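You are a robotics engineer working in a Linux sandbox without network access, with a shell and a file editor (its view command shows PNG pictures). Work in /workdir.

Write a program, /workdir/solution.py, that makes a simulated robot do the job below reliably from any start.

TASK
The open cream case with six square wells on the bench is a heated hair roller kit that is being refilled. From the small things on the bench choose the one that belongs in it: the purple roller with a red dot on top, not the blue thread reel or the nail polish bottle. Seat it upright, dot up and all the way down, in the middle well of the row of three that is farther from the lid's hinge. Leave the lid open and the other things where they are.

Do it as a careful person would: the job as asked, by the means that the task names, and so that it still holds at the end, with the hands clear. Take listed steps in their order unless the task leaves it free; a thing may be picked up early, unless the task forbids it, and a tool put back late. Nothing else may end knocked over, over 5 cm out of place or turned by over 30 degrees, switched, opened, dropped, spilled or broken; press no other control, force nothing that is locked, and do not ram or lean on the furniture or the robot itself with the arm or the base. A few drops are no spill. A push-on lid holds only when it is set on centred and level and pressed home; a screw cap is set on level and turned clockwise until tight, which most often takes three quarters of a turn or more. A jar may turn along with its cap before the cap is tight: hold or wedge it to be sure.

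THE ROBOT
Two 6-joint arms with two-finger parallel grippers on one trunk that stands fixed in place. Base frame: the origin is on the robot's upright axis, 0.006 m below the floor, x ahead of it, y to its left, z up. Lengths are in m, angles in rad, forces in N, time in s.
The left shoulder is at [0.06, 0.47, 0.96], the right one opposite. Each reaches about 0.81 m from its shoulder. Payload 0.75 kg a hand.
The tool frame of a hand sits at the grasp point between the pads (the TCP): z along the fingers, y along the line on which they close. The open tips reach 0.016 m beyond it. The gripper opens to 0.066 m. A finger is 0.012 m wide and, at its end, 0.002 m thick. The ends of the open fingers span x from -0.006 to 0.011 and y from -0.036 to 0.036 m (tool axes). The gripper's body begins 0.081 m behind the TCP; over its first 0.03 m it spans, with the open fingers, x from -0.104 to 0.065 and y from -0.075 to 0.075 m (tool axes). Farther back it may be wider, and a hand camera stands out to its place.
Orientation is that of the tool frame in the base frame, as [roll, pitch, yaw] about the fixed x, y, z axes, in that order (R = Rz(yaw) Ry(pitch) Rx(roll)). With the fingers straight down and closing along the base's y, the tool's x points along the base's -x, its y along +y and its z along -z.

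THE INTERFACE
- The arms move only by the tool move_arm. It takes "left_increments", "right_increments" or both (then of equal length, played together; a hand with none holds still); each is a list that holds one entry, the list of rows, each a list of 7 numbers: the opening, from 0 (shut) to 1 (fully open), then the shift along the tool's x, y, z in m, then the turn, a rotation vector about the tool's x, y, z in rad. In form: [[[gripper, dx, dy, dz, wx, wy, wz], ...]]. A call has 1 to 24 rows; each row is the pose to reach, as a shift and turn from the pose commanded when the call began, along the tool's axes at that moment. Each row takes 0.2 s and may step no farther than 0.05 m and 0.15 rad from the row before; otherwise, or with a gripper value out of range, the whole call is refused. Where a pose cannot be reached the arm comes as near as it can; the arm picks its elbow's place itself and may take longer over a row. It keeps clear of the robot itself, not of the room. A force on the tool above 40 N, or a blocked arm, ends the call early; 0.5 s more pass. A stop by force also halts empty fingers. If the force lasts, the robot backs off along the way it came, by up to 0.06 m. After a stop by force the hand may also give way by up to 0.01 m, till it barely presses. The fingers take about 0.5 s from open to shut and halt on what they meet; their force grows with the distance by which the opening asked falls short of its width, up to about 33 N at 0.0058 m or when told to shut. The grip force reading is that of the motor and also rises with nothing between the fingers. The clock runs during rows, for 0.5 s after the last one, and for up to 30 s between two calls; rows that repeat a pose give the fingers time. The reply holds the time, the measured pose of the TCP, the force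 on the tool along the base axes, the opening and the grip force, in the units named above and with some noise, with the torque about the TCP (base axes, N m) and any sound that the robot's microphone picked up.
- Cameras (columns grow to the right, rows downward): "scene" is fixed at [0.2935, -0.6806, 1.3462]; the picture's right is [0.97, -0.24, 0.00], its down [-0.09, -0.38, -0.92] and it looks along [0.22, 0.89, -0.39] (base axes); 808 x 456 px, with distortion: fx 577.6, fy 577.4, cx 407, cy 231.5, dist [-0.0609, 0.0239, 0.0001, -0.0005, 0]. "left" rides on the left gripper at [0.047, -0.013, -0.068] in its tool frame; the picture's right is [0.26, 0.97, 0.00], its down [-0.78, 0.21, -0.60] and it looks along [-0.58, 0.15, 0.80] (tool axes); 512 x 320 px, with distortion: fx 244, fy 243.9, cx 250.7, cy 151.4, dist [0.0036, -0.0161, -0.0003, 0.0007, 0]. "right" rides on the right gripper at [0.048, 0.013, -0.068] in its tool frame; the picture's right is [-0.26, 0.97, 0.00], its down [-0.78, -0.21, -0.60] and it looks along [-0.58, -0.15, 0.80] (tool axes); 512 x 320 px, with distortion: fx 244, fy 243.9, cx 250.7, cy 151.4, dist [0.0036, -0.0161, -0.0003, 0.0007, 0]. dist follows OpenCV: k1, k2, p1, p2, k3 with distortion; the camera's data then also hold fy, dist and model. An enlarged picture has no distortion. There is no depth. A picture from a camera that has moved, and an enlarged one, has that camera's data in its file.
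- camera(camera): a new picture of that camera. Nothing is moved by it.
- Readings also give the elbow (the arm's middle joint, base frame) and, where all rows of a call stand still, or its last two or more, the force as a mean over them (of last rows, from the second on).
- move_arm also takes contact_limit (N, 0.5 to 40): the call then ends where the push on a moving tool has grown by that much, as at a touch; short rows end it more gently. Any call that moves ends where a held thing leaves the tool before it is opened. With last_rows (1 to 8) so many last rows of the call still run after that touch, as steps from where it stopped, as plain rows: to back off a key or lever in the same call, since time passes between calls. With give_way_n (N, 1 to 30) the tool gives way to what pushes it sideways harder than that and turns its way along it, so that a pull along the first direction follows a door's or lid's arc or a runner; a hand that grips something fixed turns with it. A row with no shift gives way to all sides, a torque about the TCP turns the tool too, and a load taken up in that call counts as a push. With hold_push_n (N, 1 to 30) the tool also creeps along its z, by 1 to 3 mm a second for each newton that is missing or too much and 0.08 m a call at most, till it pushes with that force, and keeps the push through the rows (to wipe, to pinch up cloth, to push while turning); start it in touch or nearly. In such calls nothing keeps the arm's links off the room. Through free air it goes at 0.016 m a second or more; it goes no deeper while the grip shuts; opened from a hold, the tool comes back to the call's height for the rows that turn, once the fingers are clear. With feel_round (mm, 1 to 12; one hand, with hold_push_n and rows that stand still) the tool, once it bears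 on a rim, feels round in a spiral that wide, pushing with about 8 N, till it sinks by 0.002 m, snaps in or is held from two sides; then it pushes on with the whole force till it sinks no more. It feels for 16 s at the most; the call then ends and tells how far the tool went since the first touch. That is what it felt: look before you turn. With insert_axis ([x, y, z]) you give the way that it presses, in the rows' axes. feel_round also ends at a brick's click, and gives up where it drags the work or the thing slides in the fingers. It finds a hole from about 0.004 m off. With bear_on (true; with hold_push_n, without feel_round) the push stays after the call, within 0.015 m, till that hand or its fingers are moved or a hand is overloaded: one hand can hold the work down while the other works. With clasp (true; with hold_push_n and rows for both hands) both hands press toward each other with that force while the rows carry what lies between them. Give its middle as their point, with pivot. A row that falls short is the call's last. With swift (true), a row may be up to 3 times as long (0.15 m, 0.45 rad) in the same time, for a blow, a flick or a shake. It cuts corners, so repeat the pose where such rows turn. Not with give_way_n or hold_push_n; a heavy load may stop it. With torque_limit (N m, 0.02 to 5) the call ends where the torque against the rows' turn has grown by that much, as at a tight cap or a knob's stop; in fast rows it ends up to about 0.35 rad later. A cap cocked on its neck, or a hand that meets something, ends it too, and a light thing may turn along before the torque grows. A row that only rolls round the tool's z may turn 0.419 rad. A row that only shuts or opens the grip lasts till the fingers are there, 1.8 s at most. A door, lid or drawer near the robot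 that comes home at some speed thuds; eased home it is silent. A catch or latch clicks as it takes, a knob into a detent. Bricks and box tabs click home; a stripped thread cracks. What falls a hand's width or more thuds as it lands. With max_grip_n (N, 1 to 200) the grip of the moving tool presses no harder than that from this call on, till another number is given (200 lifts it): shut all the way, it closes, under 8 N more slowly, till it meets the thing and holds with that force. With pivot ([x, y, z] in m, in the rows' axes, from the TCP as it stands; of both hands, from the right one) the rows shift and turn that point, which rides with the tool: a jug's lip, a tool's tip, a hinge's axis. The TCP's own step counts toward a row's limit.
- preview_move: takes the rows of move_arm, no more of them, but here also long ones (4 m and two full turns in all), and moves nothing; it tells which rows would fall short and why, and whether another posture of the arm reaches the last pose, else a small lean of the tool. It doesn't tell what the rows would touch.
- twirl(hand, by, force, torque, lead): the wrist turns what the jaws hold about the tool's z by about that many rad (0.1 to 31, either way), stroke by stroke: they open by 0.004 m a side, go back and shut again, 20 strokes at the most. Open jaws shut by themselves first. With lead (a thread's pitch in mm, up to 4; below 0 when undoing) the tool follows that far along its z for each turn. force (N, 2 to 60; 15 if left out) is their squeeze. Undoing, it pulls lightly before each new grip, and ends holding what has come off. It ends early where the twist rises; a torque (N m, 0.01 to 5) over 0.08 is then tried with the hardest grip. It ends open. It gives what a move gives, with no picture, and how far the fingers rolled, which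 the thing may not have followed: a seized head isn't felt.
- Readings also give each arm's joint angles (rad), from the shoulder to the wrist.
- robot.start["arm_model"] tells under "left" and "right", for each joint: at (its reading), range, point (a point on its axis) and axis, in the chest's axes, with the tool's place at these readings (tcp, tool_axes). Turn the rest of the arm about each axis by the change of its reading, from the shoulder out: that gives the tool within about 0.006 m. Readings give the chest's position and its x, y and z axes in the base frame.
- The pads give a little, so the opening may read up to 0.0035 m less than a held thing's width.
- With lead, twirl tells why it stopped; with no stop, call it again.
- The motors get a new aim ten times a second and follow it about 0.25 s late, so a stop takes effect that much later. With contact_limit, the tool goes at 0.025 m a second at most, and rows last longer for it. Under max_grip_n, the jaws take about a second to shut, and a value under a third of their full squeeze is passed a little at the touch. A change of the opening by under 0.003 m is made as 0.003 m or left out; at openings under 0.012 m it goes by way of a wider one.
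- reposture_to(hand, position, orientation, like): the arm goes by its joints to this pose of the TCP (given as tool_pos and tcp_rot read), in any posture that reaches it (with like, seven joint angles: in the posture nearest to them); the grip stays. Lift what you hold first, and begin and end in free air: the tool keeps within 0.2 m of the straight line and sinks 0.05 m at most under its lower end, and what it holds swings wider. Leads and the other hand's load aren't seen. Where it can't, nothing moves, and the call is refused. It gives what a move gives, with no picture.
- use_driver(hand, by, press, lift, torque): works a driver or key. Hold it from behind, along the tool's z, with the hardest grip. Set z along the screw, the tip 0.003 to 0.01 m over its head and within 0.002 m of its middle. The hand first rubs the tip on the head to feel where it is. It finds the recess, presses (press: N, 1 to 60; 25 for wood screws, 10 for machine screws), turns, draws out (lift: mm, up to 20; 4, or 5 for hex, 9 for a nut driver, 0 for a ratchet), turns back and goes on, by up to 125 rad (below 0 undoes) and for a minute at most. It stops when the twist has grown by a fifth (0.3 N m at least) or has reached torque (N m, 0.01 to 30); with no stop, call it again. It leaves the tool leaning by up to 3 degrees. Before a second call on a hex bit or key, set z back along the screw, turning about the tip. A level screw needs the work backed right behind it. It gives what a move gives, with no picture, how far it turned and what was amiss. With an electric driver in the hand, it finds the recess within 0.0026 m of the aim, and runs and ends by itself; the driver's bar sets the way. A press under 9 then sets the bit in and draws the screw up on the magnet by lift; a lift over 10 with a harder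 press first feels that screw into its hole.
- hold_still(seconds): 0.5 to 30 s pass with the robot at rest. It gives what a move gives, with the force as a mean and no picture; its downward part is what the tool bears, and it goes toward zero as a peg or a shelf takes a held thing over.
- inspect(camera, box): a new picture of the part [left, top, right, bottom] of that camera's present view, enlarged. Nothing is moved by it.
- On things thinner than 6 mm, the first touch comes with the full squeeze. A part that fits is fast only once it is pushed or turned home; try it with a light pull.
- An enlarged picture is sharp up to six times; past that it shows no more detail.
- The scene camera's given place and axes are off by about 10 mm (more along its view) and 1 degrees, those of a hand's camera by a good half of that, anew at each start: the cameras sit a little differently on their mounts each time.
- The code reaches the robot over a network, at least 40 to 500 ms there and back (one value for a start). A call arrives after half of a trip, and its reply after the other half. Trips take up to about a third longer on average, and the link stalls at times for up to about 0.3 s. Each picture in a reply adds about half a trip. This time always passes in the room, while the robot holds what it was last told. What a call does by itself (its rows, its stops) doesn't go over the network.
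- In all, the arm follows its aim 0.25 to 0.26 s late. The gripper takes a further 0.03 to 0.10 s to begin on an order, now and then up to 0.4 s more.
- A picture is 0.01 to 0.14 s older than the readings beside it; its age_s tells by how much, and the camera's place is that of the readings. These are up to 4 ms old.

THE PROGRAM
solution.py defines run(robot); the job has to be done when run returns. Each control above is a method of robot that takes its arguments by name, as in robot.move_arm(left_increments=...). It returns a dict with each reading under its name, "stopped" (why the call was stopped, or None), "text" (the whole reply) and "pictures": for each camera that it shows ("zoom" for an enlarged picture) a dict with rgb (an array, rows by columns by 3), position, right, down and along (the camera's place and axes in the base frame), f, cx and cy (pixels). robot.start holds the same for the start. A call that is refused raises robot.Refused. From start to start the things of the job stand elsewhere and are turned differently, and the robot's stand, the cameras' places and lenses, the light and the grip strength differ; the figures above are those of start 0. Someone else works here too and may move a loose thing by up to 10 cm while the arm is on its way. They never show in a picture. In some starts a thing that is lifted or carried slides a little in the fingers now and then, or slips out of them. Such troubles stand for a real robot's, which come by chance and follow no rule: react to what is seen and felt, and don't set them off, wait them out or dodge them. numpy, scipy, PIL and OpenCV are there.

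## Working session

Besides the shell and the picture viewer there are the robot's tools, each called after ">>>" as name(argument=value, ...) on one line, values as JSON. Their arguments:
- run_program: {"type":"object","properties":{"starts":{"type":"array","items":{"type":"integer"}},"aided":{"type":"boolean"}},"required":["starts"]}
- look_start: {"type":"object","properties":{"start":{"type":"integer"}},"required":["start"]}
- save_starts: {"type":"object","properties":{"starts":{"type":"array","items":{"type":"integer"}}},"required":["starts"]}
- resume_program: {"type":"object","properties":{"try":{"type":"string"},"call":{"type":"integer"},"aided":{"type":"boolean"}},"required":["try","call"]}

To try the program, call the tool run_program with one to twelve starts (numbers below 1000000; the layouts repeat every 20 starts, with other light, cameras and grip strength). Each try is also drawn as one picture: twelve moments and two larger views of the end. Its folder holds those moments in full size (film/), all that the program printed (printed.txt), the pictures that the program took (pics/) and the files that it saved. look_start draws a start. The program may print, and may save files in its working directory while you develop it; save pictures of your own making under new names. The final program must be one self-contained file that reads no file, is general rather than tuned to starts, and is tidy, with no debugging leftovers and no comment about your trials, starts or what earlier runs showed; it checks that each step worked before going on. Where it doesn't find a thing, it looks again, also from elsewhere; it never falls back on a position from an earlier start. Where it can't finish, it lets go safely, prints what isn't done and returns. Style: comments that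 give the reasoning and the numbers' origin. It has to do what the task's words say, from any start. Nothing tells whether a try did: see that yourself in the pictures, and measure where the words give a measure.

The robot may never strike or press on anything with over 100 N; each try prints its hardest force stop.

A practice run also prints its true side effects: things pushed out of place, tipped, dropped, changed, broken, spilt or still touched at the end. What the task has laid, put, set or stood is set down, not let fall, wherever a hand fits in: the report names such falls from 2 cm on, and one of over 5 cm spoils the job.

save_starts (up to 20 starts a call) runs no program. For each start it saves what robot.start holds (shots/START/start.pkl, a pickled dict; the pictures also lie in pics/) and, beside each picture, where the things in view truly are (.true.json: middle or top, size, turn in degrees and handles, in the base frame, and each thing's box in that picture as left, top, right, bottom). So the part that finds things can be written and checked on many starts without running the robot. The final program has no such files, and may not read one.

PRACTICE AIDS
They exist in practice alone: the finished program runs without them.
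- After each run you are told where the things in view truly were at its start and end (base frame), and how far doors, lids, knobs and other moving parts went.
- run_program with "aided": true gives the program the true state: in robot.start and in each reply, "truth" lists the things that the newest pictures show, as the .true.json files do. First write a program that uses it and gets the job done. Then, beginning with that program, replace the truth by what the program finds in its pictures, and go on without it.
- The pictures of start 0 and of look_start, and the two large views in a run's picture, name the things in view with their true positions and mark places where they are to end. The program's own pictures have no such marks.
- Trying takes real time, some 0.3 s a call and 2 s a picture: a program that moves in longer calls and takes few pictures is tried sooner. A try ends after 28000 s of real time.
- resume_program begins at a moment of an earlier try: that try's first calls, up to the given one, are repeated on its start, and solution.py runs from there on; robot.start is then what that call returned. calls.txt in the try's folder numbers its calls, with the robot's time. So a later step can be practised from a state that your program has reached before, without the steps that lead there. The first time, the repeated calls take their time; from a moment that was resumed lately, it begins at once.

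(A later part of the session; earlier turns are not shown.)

View /workdir/dev/m0.png

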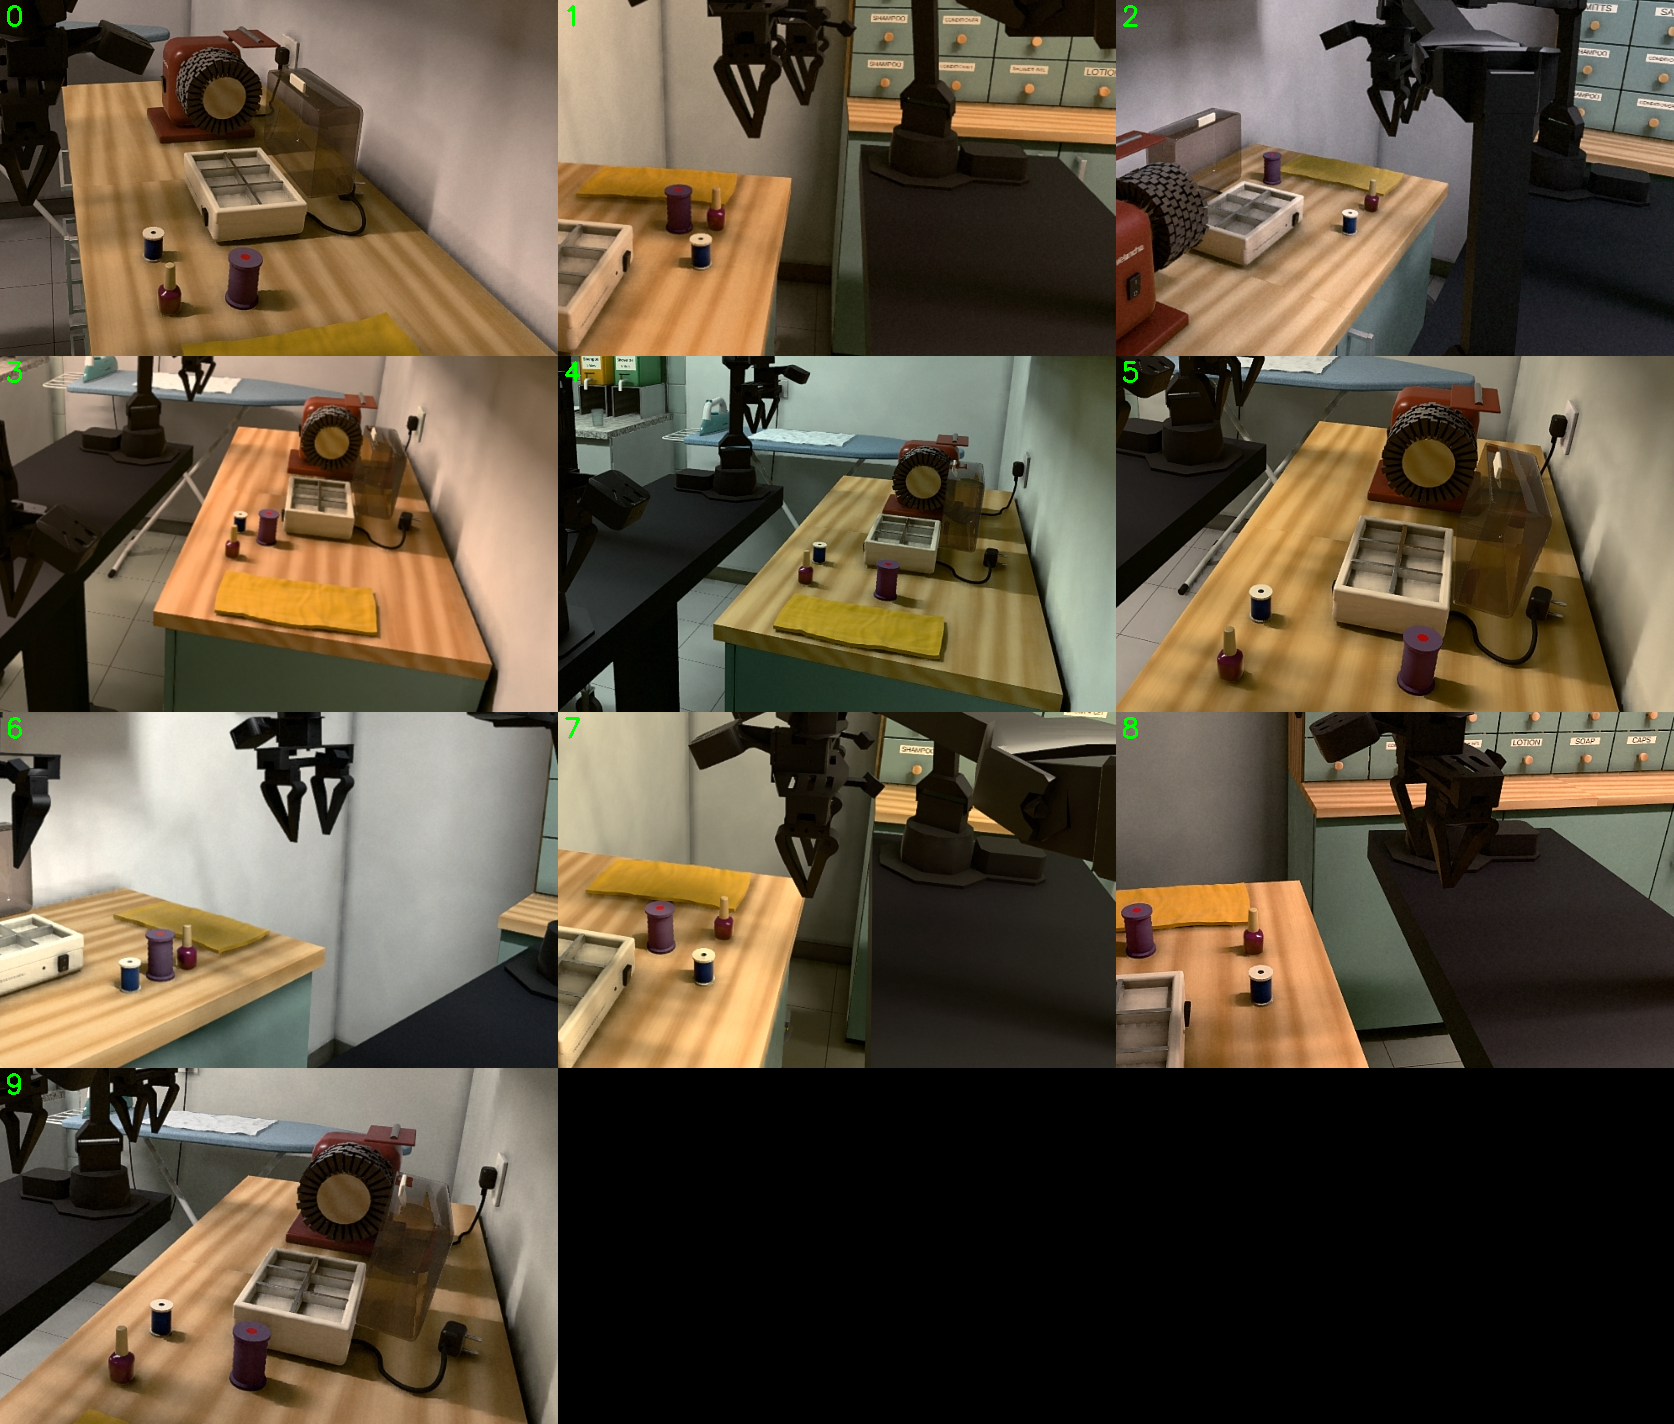

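View /workdir/dev/m1.png

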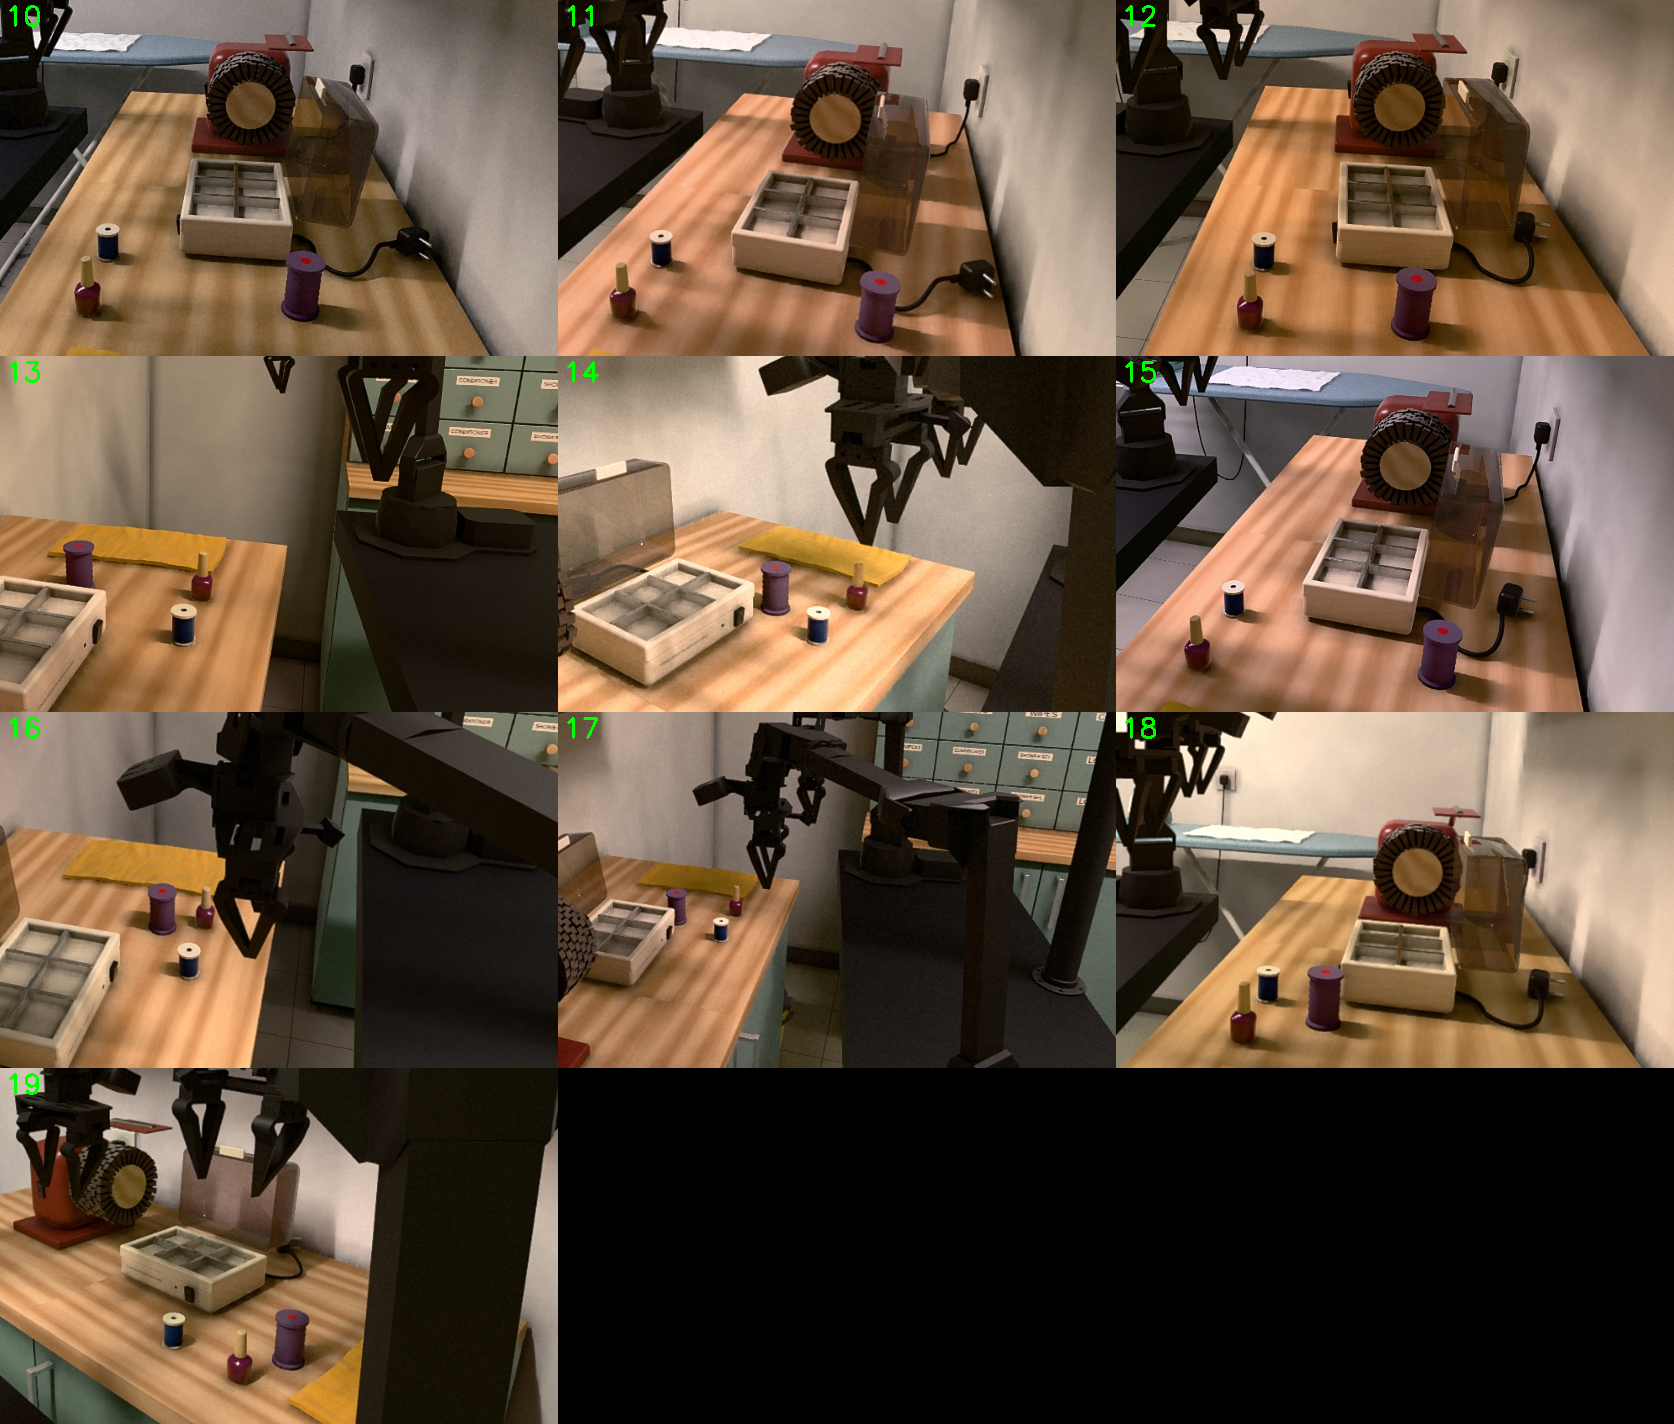

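```bash
cd /workdir; cat > dev/tr.py <<'E'
import json,pickle
for i in range(20):
    th={}
    for c in ['scene','left','right']:
        for t in json.load(open(f'shots/{i}/pics/000_{c}.true.json'))['things']: th[t['name']]=t
    s=pickle.load(open(f'shots/{i}/start.pkl','rb'))
    print('==',i,s['left_tool_pos'],s['right_tool_pos'],s['pictures']['scene']['position'],s['pictures']['scene']['along'],s['pictures']['scene']['f'],s['pictures']['left']['f'],s['chest position'])
    for n,t in th.items():
        if n in('lid',): continue
        print('   ',n,t.get('centre',t.get('top')),t.get('size'),t.get('yaw'),t.get('tilt'),t.get('foot_top_z'))
E
python3 dev/tr.py
```

```text
== 0 [0.27, 0.1069, 1.0855] [0.3034, -0.1844, 1.086] [ 0.2935 -0.6806  1.3462] [ 0.217   0.8935 -0.393 ] 577.6 244.0 [-0.0001, 0.0001, 0.9601]
    hair roller [0.549, -0.137, 0.888] [0.042, 0.042, 0.064] -27.0 0 [0.856, 0.92]
    roller set front middle well [0.598, 0.078, 0.9] [0.052, 0.053] -94.0 None None
    nail polish bottle [0.455, -0.133, 0.873] [0.028, 0.028, 0.034] 176.0 0 [0.856, 0.89]
    thread reel [0.462, -0.023, 0.876] [0.03, 0.029, 0.04] 176.0 0 [0.856, 0.896]
    roller set switch [0.553, 0.021, 0.881] None None None None
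    shoe duster [0.573, -0.277, 0.859] None None None None
    heated roller set [0.629, 0.076, 0.885] [0.2, 0.14, 0.058] -94.0 0 [0.856, 0.914]
    polishing brush [0.663, 0.29, 0.981] None None None None
== 1 [0.3116, 0.17, 1.1224] [0.2751, -0.0911, 1.0842] [0.2438 0.6771 1.2696] [ 0.2079 -0.9275 -0.3107] 577.6 244.0 [0.0001, 0.0, 0.9601]
    hair roller [0.458, -0.091, 0.886] [0.042, 0.042, 0.064] 73.0 0 [0.854, 0.918]
    roller set front middle well [0.527, 0.12, 0.898] [0.052, 0.053] -89.0 None None
    nail polish bottle [0.403, -0.104, 0.871] [0.028, 0.028, 0.034] -178.0 0 [0.854, 0.888]
    thread reel [0.4, 0.006, 0.874] [0.03, 0.029, 0.04] -178.0 0 [0.854, 0.894]
    roller set switch [0.486, 0.059, 0.88] None None None None
    polishing brush [0.572, 0.336, 0.979] None None None None
    heated roller set [0.557, 0.12, 0.883] [0.2, 0.14, 0.058] -89.0 0 [0.854, 0.912]
    shoe duster [0.534, -0.237, 0.857] None None None None
    shoe polisher switch [0.491, 0.459, 0.954] None None None None
    heated roller set lid [0.68, 0.124, 0.984] None None None None
    locker three door [0.576, 0.105, 1.438] None None None None
    shoe polisher [0.57, 0.406, 0.971] [0.27, 0.2, 0.233] -88.0 0 [0.854, 1.087]
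== 2 [0.2616, 0.1267, 1.1121] [0.3069, -0.1767, 1.0709] [0.0256 0.8885 1.3479] [ 0.4912 -0.8199 -0.2942] 577.6 244.0 [-0.0001, -0.0, 0.96]
    hair roller [0.615, -0.139, 0.873] [0.042, 0.042, 0.064] 8.0 0 [0.841, 0.905]
    roller set front middle well [0.505, 0.104, 0.885] [0.052, 0.053] -91.0 None None
    nail polish bottle [0.37, -0.113, 0.858] [0.028, 0.028, 0.034] 179.0 0 [0.841, 0.875]
    thread reel [0.373, -0.003, 0.861] [0.03, 0.029, 0.04] 179.0 0 [0.841, 0.881]
    shoe duster [0.495, -0.252, 0.844] None None None None
    roller set switch [0.461, 0.045, 0.867] None None None None
    heated roller set [0.535, 0.104, 0.87] [0.2, 0.14, 0.058] -91.0 0 [0.841, 0.899]
    polishing brush [0.56, 0.318, 0.966] None None None None
    heated roller set lid [0.654, 0.101, 0.974] None None None None
    shoe polisher switch [0.486, 0.445, 0.941] None None None None
    locker four door [0.547, -0.173, 1.424] None None None None
    locker three door [0.553, 0.087, 1.424] None None None None
== 3 [0.3042, 0.1814, 1.1142] [0.362, -0.6761, 1.0757] [ 0.6643 -1.0416  1.4079] [-0.3188  0.8667 -0.3836] 577.6 244.0 [-0.0001, 0.0, 0.9601]
    hair roller [0.518, 0.008, 0.889] [0.042, 0.042, 0.064] -43.0 0 [0.857, 0.921]
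    roller set front middle well [0.572, 0.156, 0.901] [0.052, 0.053] -84.0 None None
    thread reel [0.455, 0.033, 0.877] [0.03, 0.029, 0.04] -174.0 0 [0.857, 0.897]
    roller set switch [0.537, 0.092, 0.883] None None None None
    heated roller set [0.603, 0.159, 0.886] [0.2, 0.14, 0.058] -84.0 0 [0.857, 0.915]
    polishing brush [0.601, 0.375, 0.982] None None None None
    nail polish bottle [0.466, -0.076, 0.874] [0.028, 0.028, 0.034] -174.0 0 [0.857, 0.891]
    shoe polisher switch [0.511, 0.491, 0.957] None None None None
    heated roller set lid [0.727, 0.172, 0.986] None None None None
== 4 [0.2587, 0.1327, 1.1132] [0.3208, -0.7254, 1.0713] [ 0.6869 -1.129   1.3292] [-0.3679  0.8899 -0.2695] 577.6 244.0 [0.0001, -0.0, 0.96]
    hair roller [0.595, -0.127, 0.884] [0.042, 0.042, 0.064] -43.0 0 [0.852, 0.916]
    roller set front middle well [0.572, 0.095, 0.896] [0.052, 0.053] -90.0 None None
    thread reel [0.442, -0.015, 0.872] [0.03, 0.029, 0.04] -180.0 0 [0.852, 0.892]
    roller set switch [0.53, 0.035, 0.878] None None None None
    nail polish bottle [0.443, -0.125, 0.869] [0.028, 0.028, 0.034] -180.0 0 [0.852, 0.886]
    heated roller set [0.602, 0.095, 0.881] [0.2, 0.14, 0.058] -90.0 0 [0.852, 0.91]
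    polishing brush [0.622, 0.31, 0.977] None None None None
== 5 [0.3168, 0.1598, 1.0809] [0.2715, -0.102, 1.0809] [ 0.6835 -0.5426  1.3319] [-0.3587  0.8287 -0.4296] 577.6 244.0 [-0.0001, 0.0001, 0.9601]
    hair roller [0.639, -0.029, 0.883] [0.042, 0.042, 0.064] 26.0 0 [0.851, 0.915]
    roller set front middle well [0.548, 0.131, 0.895] [0.052, 0.053] -84.0 None None
    nail polish bottle [0.443, -0.101, 0.868] [0.028, 0.028, 0.034] -174.0 0 [0.851, 0.885]
    thread reel [0.431, 0.008, 0.871] [0.03, 0.029, 0.04] -174.0 0 [0.851, 0.891]
    roller set switch [0.513, 0.067, 0.877] None None None None
    heated roller set [0.579, 0.134, 0.88] [0.2, 0.14, 0.058] -84.0 0 [0.851, 0.909]
    polishing brush [0.576, 0.35, 0.976] None None None None
    shoe polisher switch [0.486, 0.466, 0.951] None None None None
    shoe duster [0.584, -0.224, 0.854] None None None None
    heated roller set lid [0.707, 0.148, 0.976] None None None None
    shoe polisher [0.569, 0.42, 0.968] [0.27, 0.2, 0.233] -84.0 0 [0.851, 1.084]
== 6 [0.3618, 0.2971, 1.0809] [0.2794, -0.0785, 1.0796] [-0.1857  0.4963  1.2059] [ 0.7857 -0.5874 -0.1941] 577.6 244.0 [0.0002, -0.0001, 0.96]
    hair roller [0.449, 0.021, 0.882] [0.042, 0.042, 0.064] 90.0 0 [0.85, 0.914]
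    roller set front middle well [0.558, 0.202, 0.894] [0.052, 0.053] -85.0 None None
    polishing brush [0.588, 0.421, 0.975] None None None None
    nail polish bottle [0.45, -0.029, 0.867] [0.028, 0.028, 0.034] -175.0 0 [0.85, 0.884]
    roller set switch [0.522, 0.138, 0.876] None None None None
    thread reel [0.44, 0.08, 0.87] [0.03, 0.029, 0.04] -175.0 0 [0.85, 0.89]
    heated roller set [0.589, 0.205, 0.879] [0.2, 0.14, 0.058] -85.0 0 [0.85, 0.908]
    shoe polisher [0.581, 0.491, 0.967] [0.27, 0.2, 0.233] -85.0 0 [0.85, 1.083]
    heated roller set lid [0.706, 0.216, 0.983] None None None None
    shoe duster [0.59, -0.153, 0.853] None None None None
    locker three door [0.608, 0.191, 1.434] None None None None
== 7 [0.269, 0.1089, 1.0716] [0.2742, -0.0952, 1.0715] [0.2324 0.6412 1.3206] [ 0.2324 -0.8875 -0.3978] 577.6 244.0 [-0.0001, 0.0, 0.96]
    hair roller [0.476, -0.051, 0.874] [0.042, 0.042, 0.064] -110.0 0 [0.842, 0.906]
    roller set front middle well [0.526, 0.119, 0.886] [0.052, 0.053] -91.0 None None
    nail polish bottle [0.394, -0.1, 0.859] [0.028, 0.028, 0.034] 179.0 0 [0.842, 0.876]
    thread reel [0.395, 0.01, 0.862] [0.03, 0.029, 0.04] 179.0 0 [0.842, 0.882]
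    roller set switch [0.483, 0.059, 0.868] None None None None
    heated roller set [0.556, 0.118, 0.871] [0.2, 0.14, 0.058] -91.0 0 [0.842, 0.9]
    shoe duster [0.52, -0.238, 0.845] None None None None
    polishing brush [0.578, 0.333, 0.967] None None None None
    heated roller set lid [0.68, 0.117, 0.972] None None None None
    shoe polisher switch [0.502, 0.459, 0.942] None None None None
== 8 [0.2688, 0.1099, 1.0724] [0.3311, -0.7163, 1.0852] [0.4221 0.5969 1.2768] [-0.0172 -0.9221 -0.3867] 569.5 244.0 [-0.0, -0.0001, 0.9599]
    hair roller [0.59, -0.112, 0.875] [0.042, 0.042, 0.064] 164.0 0 [0.843, 0.907]
    roller set front middle well [0.542, 0.125, 0.887] [0.052, 0.053] -85.0 None None
    thread reel [0.422, 0.004, 0.863] [0.03, 0.029, 0.04] -175.0 0 [0.843, 0.883]
    roller set switch [0.505, 0.061, 0.869] None None None None
    nail polish bottle [0.432, -0.106, 0.86] [0.028, 0.028, 0.034] -175.0 0 [0.843, 0.877]
    heated roller set [0.572, 0.127, 0.872] [0.2, 0.14, 0.058] -85.0 0 [0.843, 0.901]
    polishing brush [0.573, 0.343, 0.968] None None None None
    shoe polisher switch [0.485, 0.461, 0.943] None None None None
== 9 [0.3117, 0.1687, 1.085] [0.2685, -0.1093, 1.085] [ 0.6618 -0.5696  1.2496] [-0.3961  0.8656 -0.3064] 577.6 244.0 [0.0002, -0.0001, 0.96]
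    hair roller [0.545, -0.046, 0.887] [0.042, 0.042, 0.064] -159.0 0 [0.855, 0.919]
    roller set front middle well [0.543, 0.116, 0.899] [0.052, 0.053] -90.0 None None
    nail polish bottle [0.414, -0.104, 0.872] [0.028, 0.028, 0.034] 180.0 0 [0.855, 0.889]
    thread reel [0.414, 0.006, 0.875] [0.03, 0.029, 0.04] 180.0 0 [0.855, 0.895]
    roller set switch [0.501, 0.056, 0.881] None None None None
    heated roller set [0.574, 0.116, 0.884] [0.2, 0.14, 0.058] -90.0 0 [0.855, 0.913]
    polishing brush [0.594, 0.331, 0.98] None None None None
    shoe polisher switch [0.517, 0.456, 0.955] None None None None
    shoe duster [0.541, -0.241, 0.858] None None None None
    heated roller set lid [0.703, 0.116, 0.98] None None None None
    shoe polisher [0.594, 0.401, 0.971] [0.27, 0.2, 0.233] -90.0 0 [0.855, 1.088]
== 10 [0.2655, 0.1173, 1.0709] [0.2594, -0.1306, 1.1221] [ 0.5481 -0.6477  1.2536] [-0.1698  0.9296 -0.3271] 577.6 244.0 [0.0, -0.0, 0.9601]
    hair roller [0.622, -0.095, 0.873] [0.042, 0.042, 0.064] -131.0 0 [0.841, 0.905]
    roller set front middle well [0.51, 0.091, 0.885] [0.052, 0.053] -88.0 None None
    thread reel [0.385, -0.024, 0.861] [0.03, 0.029, 0.04] -178.0 0 [0.841, 0.881]
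    nail polish bottle [0.39, -0.134, 0.858] [0.028, 0.028, 0.034] -178.0 0 [0.841, 0.875]
    roller set switch [0.471, 0.029, 0.867] None None None None
    heated roller set [0.541, 0.092, 0.87] [0.2, 0.14, 0.058] -88.0 0 [0.841, 0.899]
    polishing brush [0.552, 0.308, 0.966] None None None None
    shoe polisher switch [0.47, 0.43, 0.941] None None None None
    shoe duster [0.522, -0.266, 0.844] None None None None
    heated roller set lid [0.669, 0.097, 0.967] None None None None
    shoe polisher [0.55, 0.378, 0.958] [0.27, 0.2, 0.233] -88.0 0 [0.841, 1.074]
== 11 [0.2684, 0.1116, 1.0818] [0.273, -0.0988, 1.0805] [ 0.6942 -0.6046  1.2885] [-0.3333  0.8704 -0.3625] 577.6 244.0 [0.0001, -0.0001, 0.9599]
    hair roller [0.664, -0.065, 0.884] [0.042, 0.042, 0.064] -13.0 0 [0.852, 0.916]
    roller set front middle well [0.509, 0.086, 0.896] [0.052, 0.053] -86.0 None None
    thread reel [0.387, -0.032, 0.872] [0.03, 0.029, 0.04] -176.0 0 [0.852, 0.892]
    nail polish bottle [0.395, -0.142, 0.869] [0.028, 0.028, 0.034] -176.0 0 [0.852, 0.886]
    roller set switch [0.471, 0.023, 0.878] None None None None
    heated roller set [0.54, 0.088, 0.881] [0.2, 0.14, 0.058] -86.0 0 [0.852, 0.91]
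    polishing brush [0.545, 0.304, 0.977] None None None None
    shoe duster [0.531, -0.27, 0.855] None None None None
    heated roller set lid [0.664, 0.096, 0.981] None None None None
    shoe polisher [0.541, 0.374, 0.968] [0.27, 0.2, 0.233] -86.0 0 [0.852, 1.085]
== 12 [0.3155, 0.1612, 1.0894] [0.2766, -0.0895, 1.1229] [ 0.5363 -0.5683  1.2912] [-0.1974  0.913  -0.357 ] 577.6 244.0 [0.0, -0.0, 0.9601]
    hair roller [0.567, -0.031, 0.892] [0.042, 0.042, 0.064] 126.0 0 [0.86, 0.924]
    roller set front middle well [0.502, 0.167, 0.904] [0.052, 0.053] -84.0 None None
    thread reel [0.385, 0.044, 0.88] [0.03, 0.029, 0.04] -174.0 0 [0.86, 0.9]
    roller set switch [0.467, 0.103, 0.886] None None None None
    nail polish bottle [0.397, -0.065, 0.877] [0.028, 0.028, 0.034] -174.0 0 [0.86, 0.894]
    heated roller set [0.533, 0.17, 0.889] [0.2, 0.14, 0.058] -84.0 0 [0.86, 0.918]
    polishing brush [0.53, 0.386, 0.985] None None None None
    heated roller set lid [0.65, 0.183, 0.993] None None None None
    shoe duster [0.538, -0.188, 0.863] None None None None
    shoe polisher switch [0.44, 0.502, 0.96] None None None None
    heated roller set cord [0.674, 0.115, 0.87] None None None None
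    shoe polisher [0.522, 0.456, 0.976] [0.27, 0.2, 0.233] -84.0 0 [0.86, 1.093]
== 13 [0.2683, 0.1112, 1.1237] [0.3052, -0.74, 1.0683] [0.3626 0.5623 1.223 ] [ 0.1534 -0.9481 -0.2785] 577.6 244.0 [-0.0, -0.0001, 0.9599]
    hair roller [0.582, -0.15, 0.881] [0.042, 0.042, 0.064] -167.0 0 [0.849, 0.913]
    roller set front middle well [0.567, 0.051, 0.893] [0.052, 0.053] -96.0 None None
    thread reel [0.426, -0.044, 0.869] [0.03, 0.029, 0.04] 174.0 0 [0.849, 0.889]
    roller set switch [0.518, -0.004, 0.875] None None None None
    nail polish bottle [0.414, -0.153, 0.866] [0.028, 0.028, 0.034] 174.0 0 [0.849, 0.883]
    heated roller set [0.597, 0.047, 0.878] [0.2, 0.14, 0.058] -96.0 0 [0.849, 0.907]
    polishing brush [0.641, 0.259, 0.974] None None None None
== 14 [0.2605, 0.1284, 1.0889] [0.2624, -0.1234, 1.0876] [0.0861 0.5967 1.2656] [ 0.5594 -0.78   -0.2804] 577.6 244.0 [0.0, 0.0, 0.9599]
    hair roller [0.463, -0.049, 0.89] [0.042, 0.042, 0.064] -179.0 0 [0.858, 0.922]
    roller set front middle well [0.512, 0.095, 0.902] [0.052, 0.053] -93.0 None None
    nail polish bottle [0.372, -0.118, 0.875] [0.028, 0.028, 0.034] 177.0 0 [0.858, 0.892]
    thread reel [0.377, -0.008, 0.878] [0.03, 0.029, 0.04] 177.0 0 [0.858, 0.898]
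    roller set switch [0.467, 0.037, 0.884] None None None None
    heated roller set [0.542, 0.094, 0.887] [0.2, 0.14, 0.058] -93.0 0 [0.858, 0.916]
    shoe duster [0.492, -0.261, 0.861] None None None None
    polishing brush [0.572, 0.308, 0.983] None None None None
    shoe polisher switch [0.501, 0.436, 0.958] None None None None
    heated roller set lid [0.664, 0.088, 0.989] None None None None
== 15 [0.3106, 0.1718, 1.1085] [0.2737, -0.0971, 1.0844] [ 0.6488 -0.6148  1.3112] [-0.24    0.8884 -0.3913] 577.6 244.0 [-0.0, -0.0001, 0.96]
    hair roller [0.691, -0.076, 0.886] [0.042, 0.042, 0.064] -11.0 0 [0.854, 0.918]
    roller set front middle well [0.565, 0.09, 0.898] [0.052, 0.053] -94.0 None None
    nail polish bottle [0.421, -0.121, 0.871] [0.028, 0.028, 0.034] 176.0 0 [0.854, 0.888]
    thread reel [0.429, -0.011, 0.874] [0.03, 0.029, 0.04] 176.0 0 [0.854, 0.894]
    polishing brush [0.63, 0.301, 0.979] None None None None
    heated roller set [0.596, 0.088, 0.883] [0.2, 0.14, 0.058] -94.0 0 [0.854, 0.912]
    shoe duster [0.539, -0.266, 0.857] None None None None
    shoe polisher switch [0.561, 0.431, 0.954] None None None None
    heated roller set lid [0.722, 0.08, 0.981] None None None None
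    shoe polisher [0.635, 0.371, 0.971] [0.27, 0.2, 0.233] -94.0 0 [0.854, 1.087]
== 16 [0.3043, 0.1826, 1.0726] [0.3416, -0.7031, 1.0595] [0.2641 0.5802 1.3648] [ 0.2494 -0.8396 -0.4826] 577.6 244.0 [-0.0, -0.0, 0.96]
    hair roller [0.465, -0.073, 0.874] [0.042, 0.042, 0.064] -162.0 0 [0.842, 0.906]
    roller set front middle well [0.529, 0.128, 0.886] [0.052, 0.053] -88.0 None None
    thread reel [0.402, 0.014, 0.862] [0.03, 0.029, 0.04] -178.0 0 [0.842, 0.882]
    roller set switch [0.488, 0.067, 0.868] None None None None
    polishing brush [0.573, 0.344, 0.967] None None None None
    heated roller set [0.559, 0.129, 0.871] [0.2, 0.14, 0.058] -88.0 0 [0.842, 0.9]
    nail polish bottle [0.405, -0.096, 0.859] [0.028, 0.028, 0.034] -178.0 0 [0.842, 0.876]
    heated roller set lid [0.682, 0.132, 0.972] None None None None
    shoe polisher [0.571, 0.414, 0.959] [0.27, 0.2, 0.233] -88.0 0 [0.842, 1.075]
== 17 [0.3116, 0.1682, 1.0812] [0.262, -0.126, 1.0821] [0.2577 0.9607 1.4146] [ 0.1635 -0.9222 -0.3503] 577.6 244.0 [-0.0001, 0.0001, 0.9602]
    hair roller [0.515, -0.063, 0.884] [0.042, 0.042, 0.064] 35.0 0 [0.852, 0.916]
    roller set front middle well [0.555, 0.087, 0.896] [0.052, 0.053] -97.0 None None
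    nail polish bottle [0.4, -0.116, 0.869] [0.028, 0.028, 0.034] 173.0 0 [0.852, 0.886]
    thread reel [0.413, -0.007, 0.872] [0.03, 0.029, 0.04] 173.0 0 [0.852, 0.892]
    roller set switch [0.506, 0.033, 0.877] None None None None
    heated roller set [0.585, 0.083, 0.881] [0.2, 0.14, 0.058] -97.0 0 [0.852, 0.91]
    polishing brush [0.631, 0.295, 0.977] None None None None
    shoe duster [0.51, -0.267, 0.855] None None None None
    shoe polisher switch [0.569, 0.428, 0.951] None None None None
    heated roller set lid [0.716, 0.068, 0.975] None None None None
    shoe polisher [0.639, 0.364, 0.968] [0.27, 0.2, 0.233] -97.0 0 [0.852, 1.085]
== 18 [0.2661, 0.1153, 1.121] [0.2694, -0.1084, 1.0861] [ 0.4876 -0.6532  1.1614] [-0.142   0.9762 -0.1642] 577.6 244.0 [0.0001, -0.0001, 0.9599]
    hair roller [0.469, -0.053, 0.889] [0.042, 0.042, 0.064] -81.0 0 [0.857, 0.921]
    roller set front middle well [0.532, 0.099, 0.901] [0.052, 0.053] -95.0 None None
    nail polish bottle [0.385, -0.11, 0.874] [0.028, 0.028, 0.034] 175.0 0 [0.857, 0.891]
    thread reel [0.394, 0.0, 0.877] [0.03, 0.029, 0.04] 175.0 0 [0.857, 0.897]
    roller set switch [0.486, 0.042, 0.882] None None None None
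    shoe duster [0.501, -0.256, 0.86] None None None None
    heated roller set [0.563, 0.096, 0.886] [0.2, 0.14, 0.058] -95.0 0 [0.857, 0.915]
    polishing brush [0.6, 0.309, 0.982] None None None None
    heated roller set lid [0.681, 0.087, 0.99] None None None None
    locker three door [0.579, 0.079, 1.44] None None None None
== 19 [0.2818, 0.0698, 1.0705] [0.3049, -0.1813, 1.1259] [-0.0993 -0.5232  1.2631] [ 0.6489  0.6988 -0.3009] 577.6 244.0 [0.0002, -0.0001, 0.96]
    hair roller [0.459, -0.161, 0.874] [0.042, 0.042, 0.064] -154.0 0 [0.842, 0.906]
    roller set front middle well [0.505, 0.082, 0.886] [0.052, 0.053] -88.0 None None
    thread reel [0.38, -0.032, 0.862] [0.03, 0.029, 0.04] -178.0 0 [0.842, 0.882]
    roller set switch [0.465, 0.021, 0.868] None None None None
    nail polish bottle [0.383, -0.142, 0.859] [0.028, 0.028, 0.034] -178.0 0 [0.842, 0.876]
    heated roller set [0.536, 0.083, 0.871] [0.2, 0.14, 0.058] -88.0 0 [0.842, 0.9]
    shoe duster [0.515, -0.274, 0.845] None None None None
    polishing brush [0.548, 0.299, 0.967] None None None None
    heated roller set lid [0.661, 0.088, 0.97] None None None None
    locker four door [0.563, -0.192, 1.425] None None None None
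    shoe polisher switch [0.466, 0.421, 0.942] None None None None
    locker three door [0.554, 0.068, 1.425] None None None None
```

```bash
cd /workdir; cat > solution.py <<'E'
import numpy as np, pickle
from scipy.spatial.transform import Rotation as Rot
LOG=[]
SH={'left':np.array([.06,.47,.96]),'right':np.array([.06,-.47,.96])}
def tool_rot(az,tilt,roll=0):
    return (Rot.from_euler('z',az)*Rot.from_euler('y',-tilt)*Rot.from_euler('y',np.pi)*Rot.from_euler('z',roll)).as_matrix()
class B:
    def __init__(s,robot): s.r=robot; s.last=robot.start; s.g={'left':1,'right':1}
    def rec(s,tag,rep):
        LOG.append((tag,rep)); 
        if 'left_tool_pos' in rep: s.last=rep
        return rep
    def pose(s,h): return np.array(s.last[h+'_tool_pos']),Rot.from_euler('xyz',s.last[h+'_tcp_rot']).as_matrix()
    def go(s,h,p,R,tag='',**kw):
        p0,R0=s.pose(h)
        d=R0.T@(p-p0); w=Rot.from_matrix(R0.T@R).as_rotvec()
        n=int(max(1,np.ceil(np.linalg.norm(d)/.025),np.ceil(np.linalg.norm(w)/.12)))
        n=min(n,22)
        rows=[[s.g[h],*(d*k/n),*(w*k/n)] for k in range(1,n+1)]
        rows+=[rows[-1]]*2
        rep=s.rec(tag,s.r.move_arm(**{h+'_increments':[[[float(x) for x in r] for r in rows]]},**kw))
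        p1,R1=s.pose(h)
        print(tag,h,'t',rep['t'],'err mm',np.round((p1-p)*1000,1),'deg',np.round(np.degrees(Rot.from_matrix(R1@R.T).as_rotvec()),1),rep['stopped'],rep[h+'_ft_force'],list(rep['pictures']))
        return rep
def run(robot):
    b=B(robot)
    T={t['name']:t for t in robot.start['truth']} if isinstance(robot.start['truth'],list) else robot.start['truth']
    print(robot.start['truth'])
    b.rec('start',robot.start)
    r=b.rec('zc',robot.inspect(camera='scene',box=[420,160,640,350])); print(r['text'],{k:v for k,v in r['pictures']['zoom'].items() if k!='rgb'},r['pictures']['zoom']['rgb'].shape, r.keys())
    b.rec('zc2',robot.inspect(camera='scene',box=[425,240,565,350]))
    b.rec('zr',robot.inspect(camera='scene',box=[385,320,530,420]))
    b.rec('zg',robot.inspect(camera='scene',box=[170,60,420,320]))
    w=np.array([.598,.078,.9])
    az=np.arctan2(*(w-SH['left'])[1::-1])
    u=np.array([np.cos(az),np.sin(az),0])
    r=b.go('left',w-.14*u+[0,0,.14],tool_rot(az,np.radians(10)),'a'); print(r['text'])
    b.go('left',w-.14*u+[0,0,.14],tool_rot(az,np.radians(10)),'a2')
    r=b.rec('cam',robot.camera(camera='left')); print(r['text'],r.keys())
    b.go('left',w-.05*u+[0,0,.12],tool_rot(az,np.radians(35)),'b')
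    b.go('left',w-.05*u+[0,0,.12],tool_rot(az,np.radians(35)),'b2')
    b.rec('cam',robot.camera(camera='left'))
    b.go('left',w+[0,0,.08],tool_rot(az,np.radians(35)),'c')
    b.go('left',w+[0,0,.08],tool_rot(az,np.radians(35)),'c2')
    b.go('left',w+[0,0,.08],tool_rot(az,np.radians(35)),'c3')
    b.rec('cam',robot.camera(camera='left'))
    r=b.rec('zl',robot.inspect(camera='left',box=[0,0,512,320])); print({k:v for k,v in r['pictures']['zoom'].items() if k!='rgb'},r['pictures']['zoom']['rgb'].shape)
    b.rec('cam',robot.camera(camera='scene'))
    b.rec('zg',robot.inspect(camera='scene',box=[300,50,640,350]))
    print(robot.preview_move(left_increments=[[[1,0,0,.2,0,0,0]]])['text'])
    pickle.dump(LOG,open('log.pkl','wb'))
E
```

```text
(no output)
```

>>> run_program(starts=[0], aided=true)

```text
start 0: the program ran to its end; ended at 15 s after 18 calls; force stops 0; side effects: none; picture: runs/002_start0/film.png
truly, at the start (base frame, m): hair roller middle [0.549, -0.137, 0.888], turned -27.0 degrees; roller set front middle well top [0.598, 0.078, 0.9], turned -94.0 degrees; lid middle [0.455, -0.133, 0.906], turned 176.0 degrees; nail polish bottle middle [0.455, -0.133, 0.873], turned 176.0 degrees; thread reel middle [0.462, -0.023, 0.876], turned 176.0 degrees; roller set switch middle [0.553, 0.021, 0.881], turned to -0.0 degrees (shut 0.0, open 16.0); shoe duster middle [0.573, -0.277, 0.859], its own corners [[0.707, -0.212, 0.86], [0.45, -0.203, 0.859], [0.441, -0.335, 0.859], [0.698, -0.343, 0.861]], 100% lying open; heated roller set middle [0.629, 0.076, 0.885], turned -94.0 degrees; polishing brush middle [0.663, 0.29, 0.981], turned to 0.0 degrees (shut 0.0, open 360.0)
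truly, at the end (base frame, m): hair roller middle [0.549, -0.137, 0.888], turned -27.0 degrees; roller set front middle well top [0.598, 0.078, 0.9], turned -94.0 degrees; heated roller set middle [0.629, 0.076, 0.885], turned -94.0 degrees; roller set switch middle [0.553, 0.021, 0.881], turned to -0.0 degrees (shut 0.0, open 16.0); heated roller set lid middle [0.747, 0.069, 0.989], turned to 88.6 degrees (shut 0.0, open 100.0); thread reel middle [0.462, -0.023, 0.876], turned 176.0 degrees; heated roller set cord middle [0.759, -0.002, 0.866]; polishing brush middle [0.663, 0.29, 0.981], turned to 0.0 degrees (shut 0.0, open 360.0); heated roller set plug middle [0.825, 0.065, 0.873], turned -1.0 degrees; lid middle [0.455, -0.133, 0.906], turned 176.0 degrees; nail polish bottle middle [0.455, -0.133, 0.873], turned 176.0 degrees; shoe polisher switch middle [0.594, 0.419, 0.955], turned to -0.0 degrees (shut 0.0, open 16.0); shoe polisher middle [0.667, 0.36, 0.972], turned -94.0 degrees; shoe duster middle [0.573, -0.277, 0.859], its own corners [[0.707, -0.212, 0.86], [0.45, -0.203, 0.859], [0.441, -0.335, 0.859], [0.698, -0.343, 0.861]], 100% lying open
truly, parts that move: roller set switch turns from 0 (shut) to 16 (open) degrees: -0 at the start, -0 to -0 on the way, -0 at the end; polishing brush turns from 0 (shut) to 360 (open) degrees: 0 at the start, 0 to 0 on the way, 0 at the end; heated roller set lid turns from 0 (shut) to 100 (open) degrees: 88.6 at the start, 88.6 to 88.6 on the way, 88.6 at the end; shoe polisher switch turns from 0 (shut) to 16 (open) degrees: -0 at the start, -0 to -0 on the way, -0 at the end; locker three door turns from 0 (shut) to 88 (open) degrees: 0 at the start, 0 to 0 on the way, 0 at the end
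z': [0.856, 0.914]}, {'name': 'polishing brush', 'centre': [0.663, 0.29, 0.981], 'moves': 'turns', 'axis': [-0.06, -1.0, 0.0], 'pivot': [0.664, 0.315, 0.981], 'now': 0.0, 'shut_open': [0.0, 360.0]}]
2.37 times; it has an f, cx and cy of its own {'position': array([ 0.2935, -0.6806,  1.3462]), 'right': array([ 0.9717, -0.236 ,  0.    ]), 'down': array([-0.0928, -0.3819, -0.9195]), 'along': array([ 0.217 ,  0.8935, -0.393 ]), 'f': 1367.4, 'cx': 109.2, 'cy': 171.1, 'age_s': 0.094} (455, 808, 3) dict_keys(['stopped', 'text', '2.37 times; it has an f, cx and cy of its own', 'truth', 'pictures'])
a left t 4.1 err mm [-2.1  1.   1.2] deg [-0.   0.1  0.2] None [-16.6, 11.2, -6.9] []
t: 4.1
left_tool_pos: [0.4827, 0.1614, 1.0412]
left_tcp_rot: [-3.14, 0.173, 2.515]
left_ft_force: [-16.6, 11.2, -6.9]
left_mean force: [-15.71, 11.24, -7.0]
left_ft_torque: [0.31, 0.18, 0.07]
left_opening: 0.066
left_grip_force: 0.0
left_joint angles: [0.63, 0.482, 0.0, 0.956, 0.002, 1.532, 0.003]
left_elbow: [0.215, 0.357, 1.1981]
right_tool_pos: [0.3034, -0.1844, 1.086]
right_tcp_rot: [-3.133, -0.007, 3.141]
right_ft_force: [-2.6, -3.8, -3.4]
right_mean force: [-2.88, -3.2, -3.41]
right_ft_torque: [0.04, -0.05, -0.03]
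right_opening: 0.066
right_grip_force: 0.0
right_joint angles: [0.866, 0.065, 0.0, 1.405, 0.0, 1.682, 0.866]
right_elbow: [0.1108, -0.41, 1.255]
left joints allow a turn about the tool's z of: [2.967, -2.967]
chest position: [-0.0001, 0.0001, 0.9601]
chest axes: [[1.0, 0.0, 0.0], [0.0, 1.0, 0.0], [0.0, 0.0, 1.0]]
a2 left t 5.4 err mm [ 0.4 -0.4  0.3] deg [-0.1 -0.   0.2] None [-16.7, 11.8, -8.0] []
taken dict_keys(['stopped', 'text', 'taken', 'truth', 'pictures'])
b left t 7.6 err mm [ 1.3 -0.8  5. ] deg [-0.3 -0.  -0.2] None [2.1, -1.7, 6.3] []
b2 left t 8.8 err mm [ 0.4  0.2 -3.8] deg [-0.1  0.2 -0.2] None [4.4, -3.8, 6.1] []
c left t 10.8 err mm [ 0.4  1.2 -2.3] deg [ 0.3  0.1 -0.1] None [-21.6, 17.3, -5.6] []
c2 left t 12.1 err mm [ 0.4  0.1 -1.4] deg [ 0.2 -0.   0.3] None [-10.0, 7.6, -0.9] []
c3 left t 13.4 err mm [-1.1 -1.3 -1.6] deg [-0.   0.3 -0.1] None [-18.0, 11.2, -5.2] []
{'position': array([0.5262, 0.1131, 1.0087]), 'right': array([ 0.3988,  0.9045, -0.1509]), 'down': array([ 0.3626, -0.0043,  0.9319]), 'along': array([ 0.8423, -0.4263, -0.3297]), 'f': 233.8, 'cx': 250.6, 'cy': 150.5, 'age_s': 0.071} (320, 512, 3)
left hand would fall short: row 1 (row 1: the arm is stretched; short by 0.125 m and 0.0 rad; no clear posture reaches the last pose from here)
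```

```bash
cd /workdir; ls -R runs/002_start0; cat runs/002_start0/calls.txt | cut -c1-150; head -c 1500 runs/002_start0/printed.txt
```

```text
runs/002_start0:
calls.txt
film
film.png
log.pkl
pics
printed.txt
solution.py

runs/002_start0/film:
00_0s.png
01_0s.png
02_5s.png
03_5s.png
04_5s.png
05_11s.png
06_11s.png
07_14s.png
08_14s.png
09_14s.png
10_15s.png
11_15s.png

runs/002_start0/pics:
000_left.json
000_left.png
000_right.json
000_right.png
000_scene.json
000_scene.png
001_zoom.json
001_zoom.png
002_zoom.json
002_zoom.png
003_zoom.json
003_zoom.png
004_zoom.json
004_zoom.png
008_left.json
008_left.png
011_left.json
011_left.png
016_left.json
016_left.png
017_zoom.json
017_zoom.png
018_scene.json
018_scene.png
019_zoom.json
019_zoom.png
1 0.1 s inspect
2 0.4 s inspect
3 0.7 s inspect
4 0.9 s inspect
5 4.1 s move_arm
6 5.4 s move_arm
7 5.6 s camera
8 7.6 s move_arm
9 8.8 s move_arm
10 9.0 s camera
11 10.8 s move_arm
12 12.1 s move_arm
13 13.4 s move_arm
14 13.6 s camera
15 13.9 s inspect
16 14.2 s camera
17 14.5 s inspect
18 14.7 s preview_move
[{'name': 'hair roller', 'centre': [0.549, -0.137, 0.888], 'size': [0.042, 0.042, 0.064], 'yaw': -27.0, 'tilt': 0, 'foot_top_z': [0.856, 0.92]}, {'name': 'roller set front middle well', 'top': [0.598, 0.078, 0.9], 'size': [0.052, 0.053], 'yaw': -94.0}, {'name': 'lid', 'centre': [0.455, -0.133, 0.906], 'size': [0.015, 0.015, 0.032], 'yaw': 176.0, 'tilt': 0, 'foot_top_z': [0.89, 0.922]}, {'name': 'nail polish bottle', 'centre': [0.455, -0.133, 0.873], 'size': [0.028, 0.028, 0.034], 'yaw': 176.0, 'tilt': 0, 'foot_top_z': [0.856, 0.89]}, {'name': 'thread reel', 'centre': [0.462, -0.023, 0.876], 'size': [0.03, 0.029, 0.04], 'yaw': 176.0, 'tilt': 0, 'foot_top_z': [0.856, 0.896]}, {'name': 'roller set switch', 'centre': [0.553, 0.021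, 0.881], 'handles': [[0.548, 0.022, 0.888]], 'moves': 'turns', 'axis': [0.06, 1.0, 0.0], 'pivot': [0.555, 0.021, 0.882], 'now': -0.0, 'shut_open': [0.0, 16.0]}, {'name': 'shoe duster', 'centre': [0.573, -0.277, 0.859], 'corners': [[0.441, -0.335, 0.859], [0.698, -0.343, 0.861], [0.707, -0.212, 0.86], [0.45, -0.203, 0.859]], 'top_z': 0.861, 'own_corners': [[0.707, -0.212, 0.86], [0.45, -0.203, 0.859], [0.441, -0.335, 0.859], [0.698, -0.343, 0.861]], 'lies_open': 1.0}, {'name': 'heated roller set', 'centre': [0.629, 0.076, 0.885], 'size': [0.2, 0.14, 0.058], 'yaw': -94.0, 'tilt': 0, 'foot_top_z': [0.856, 0.914]}, {'name': 'polishing brush', 'centre': [0.663, 0.29, 0.981], 'moves': 'turns', 'axis': [-0.06, -1.0, 0.0], 'pivot': [0.664, 0.315, 0.981], 'now':
```

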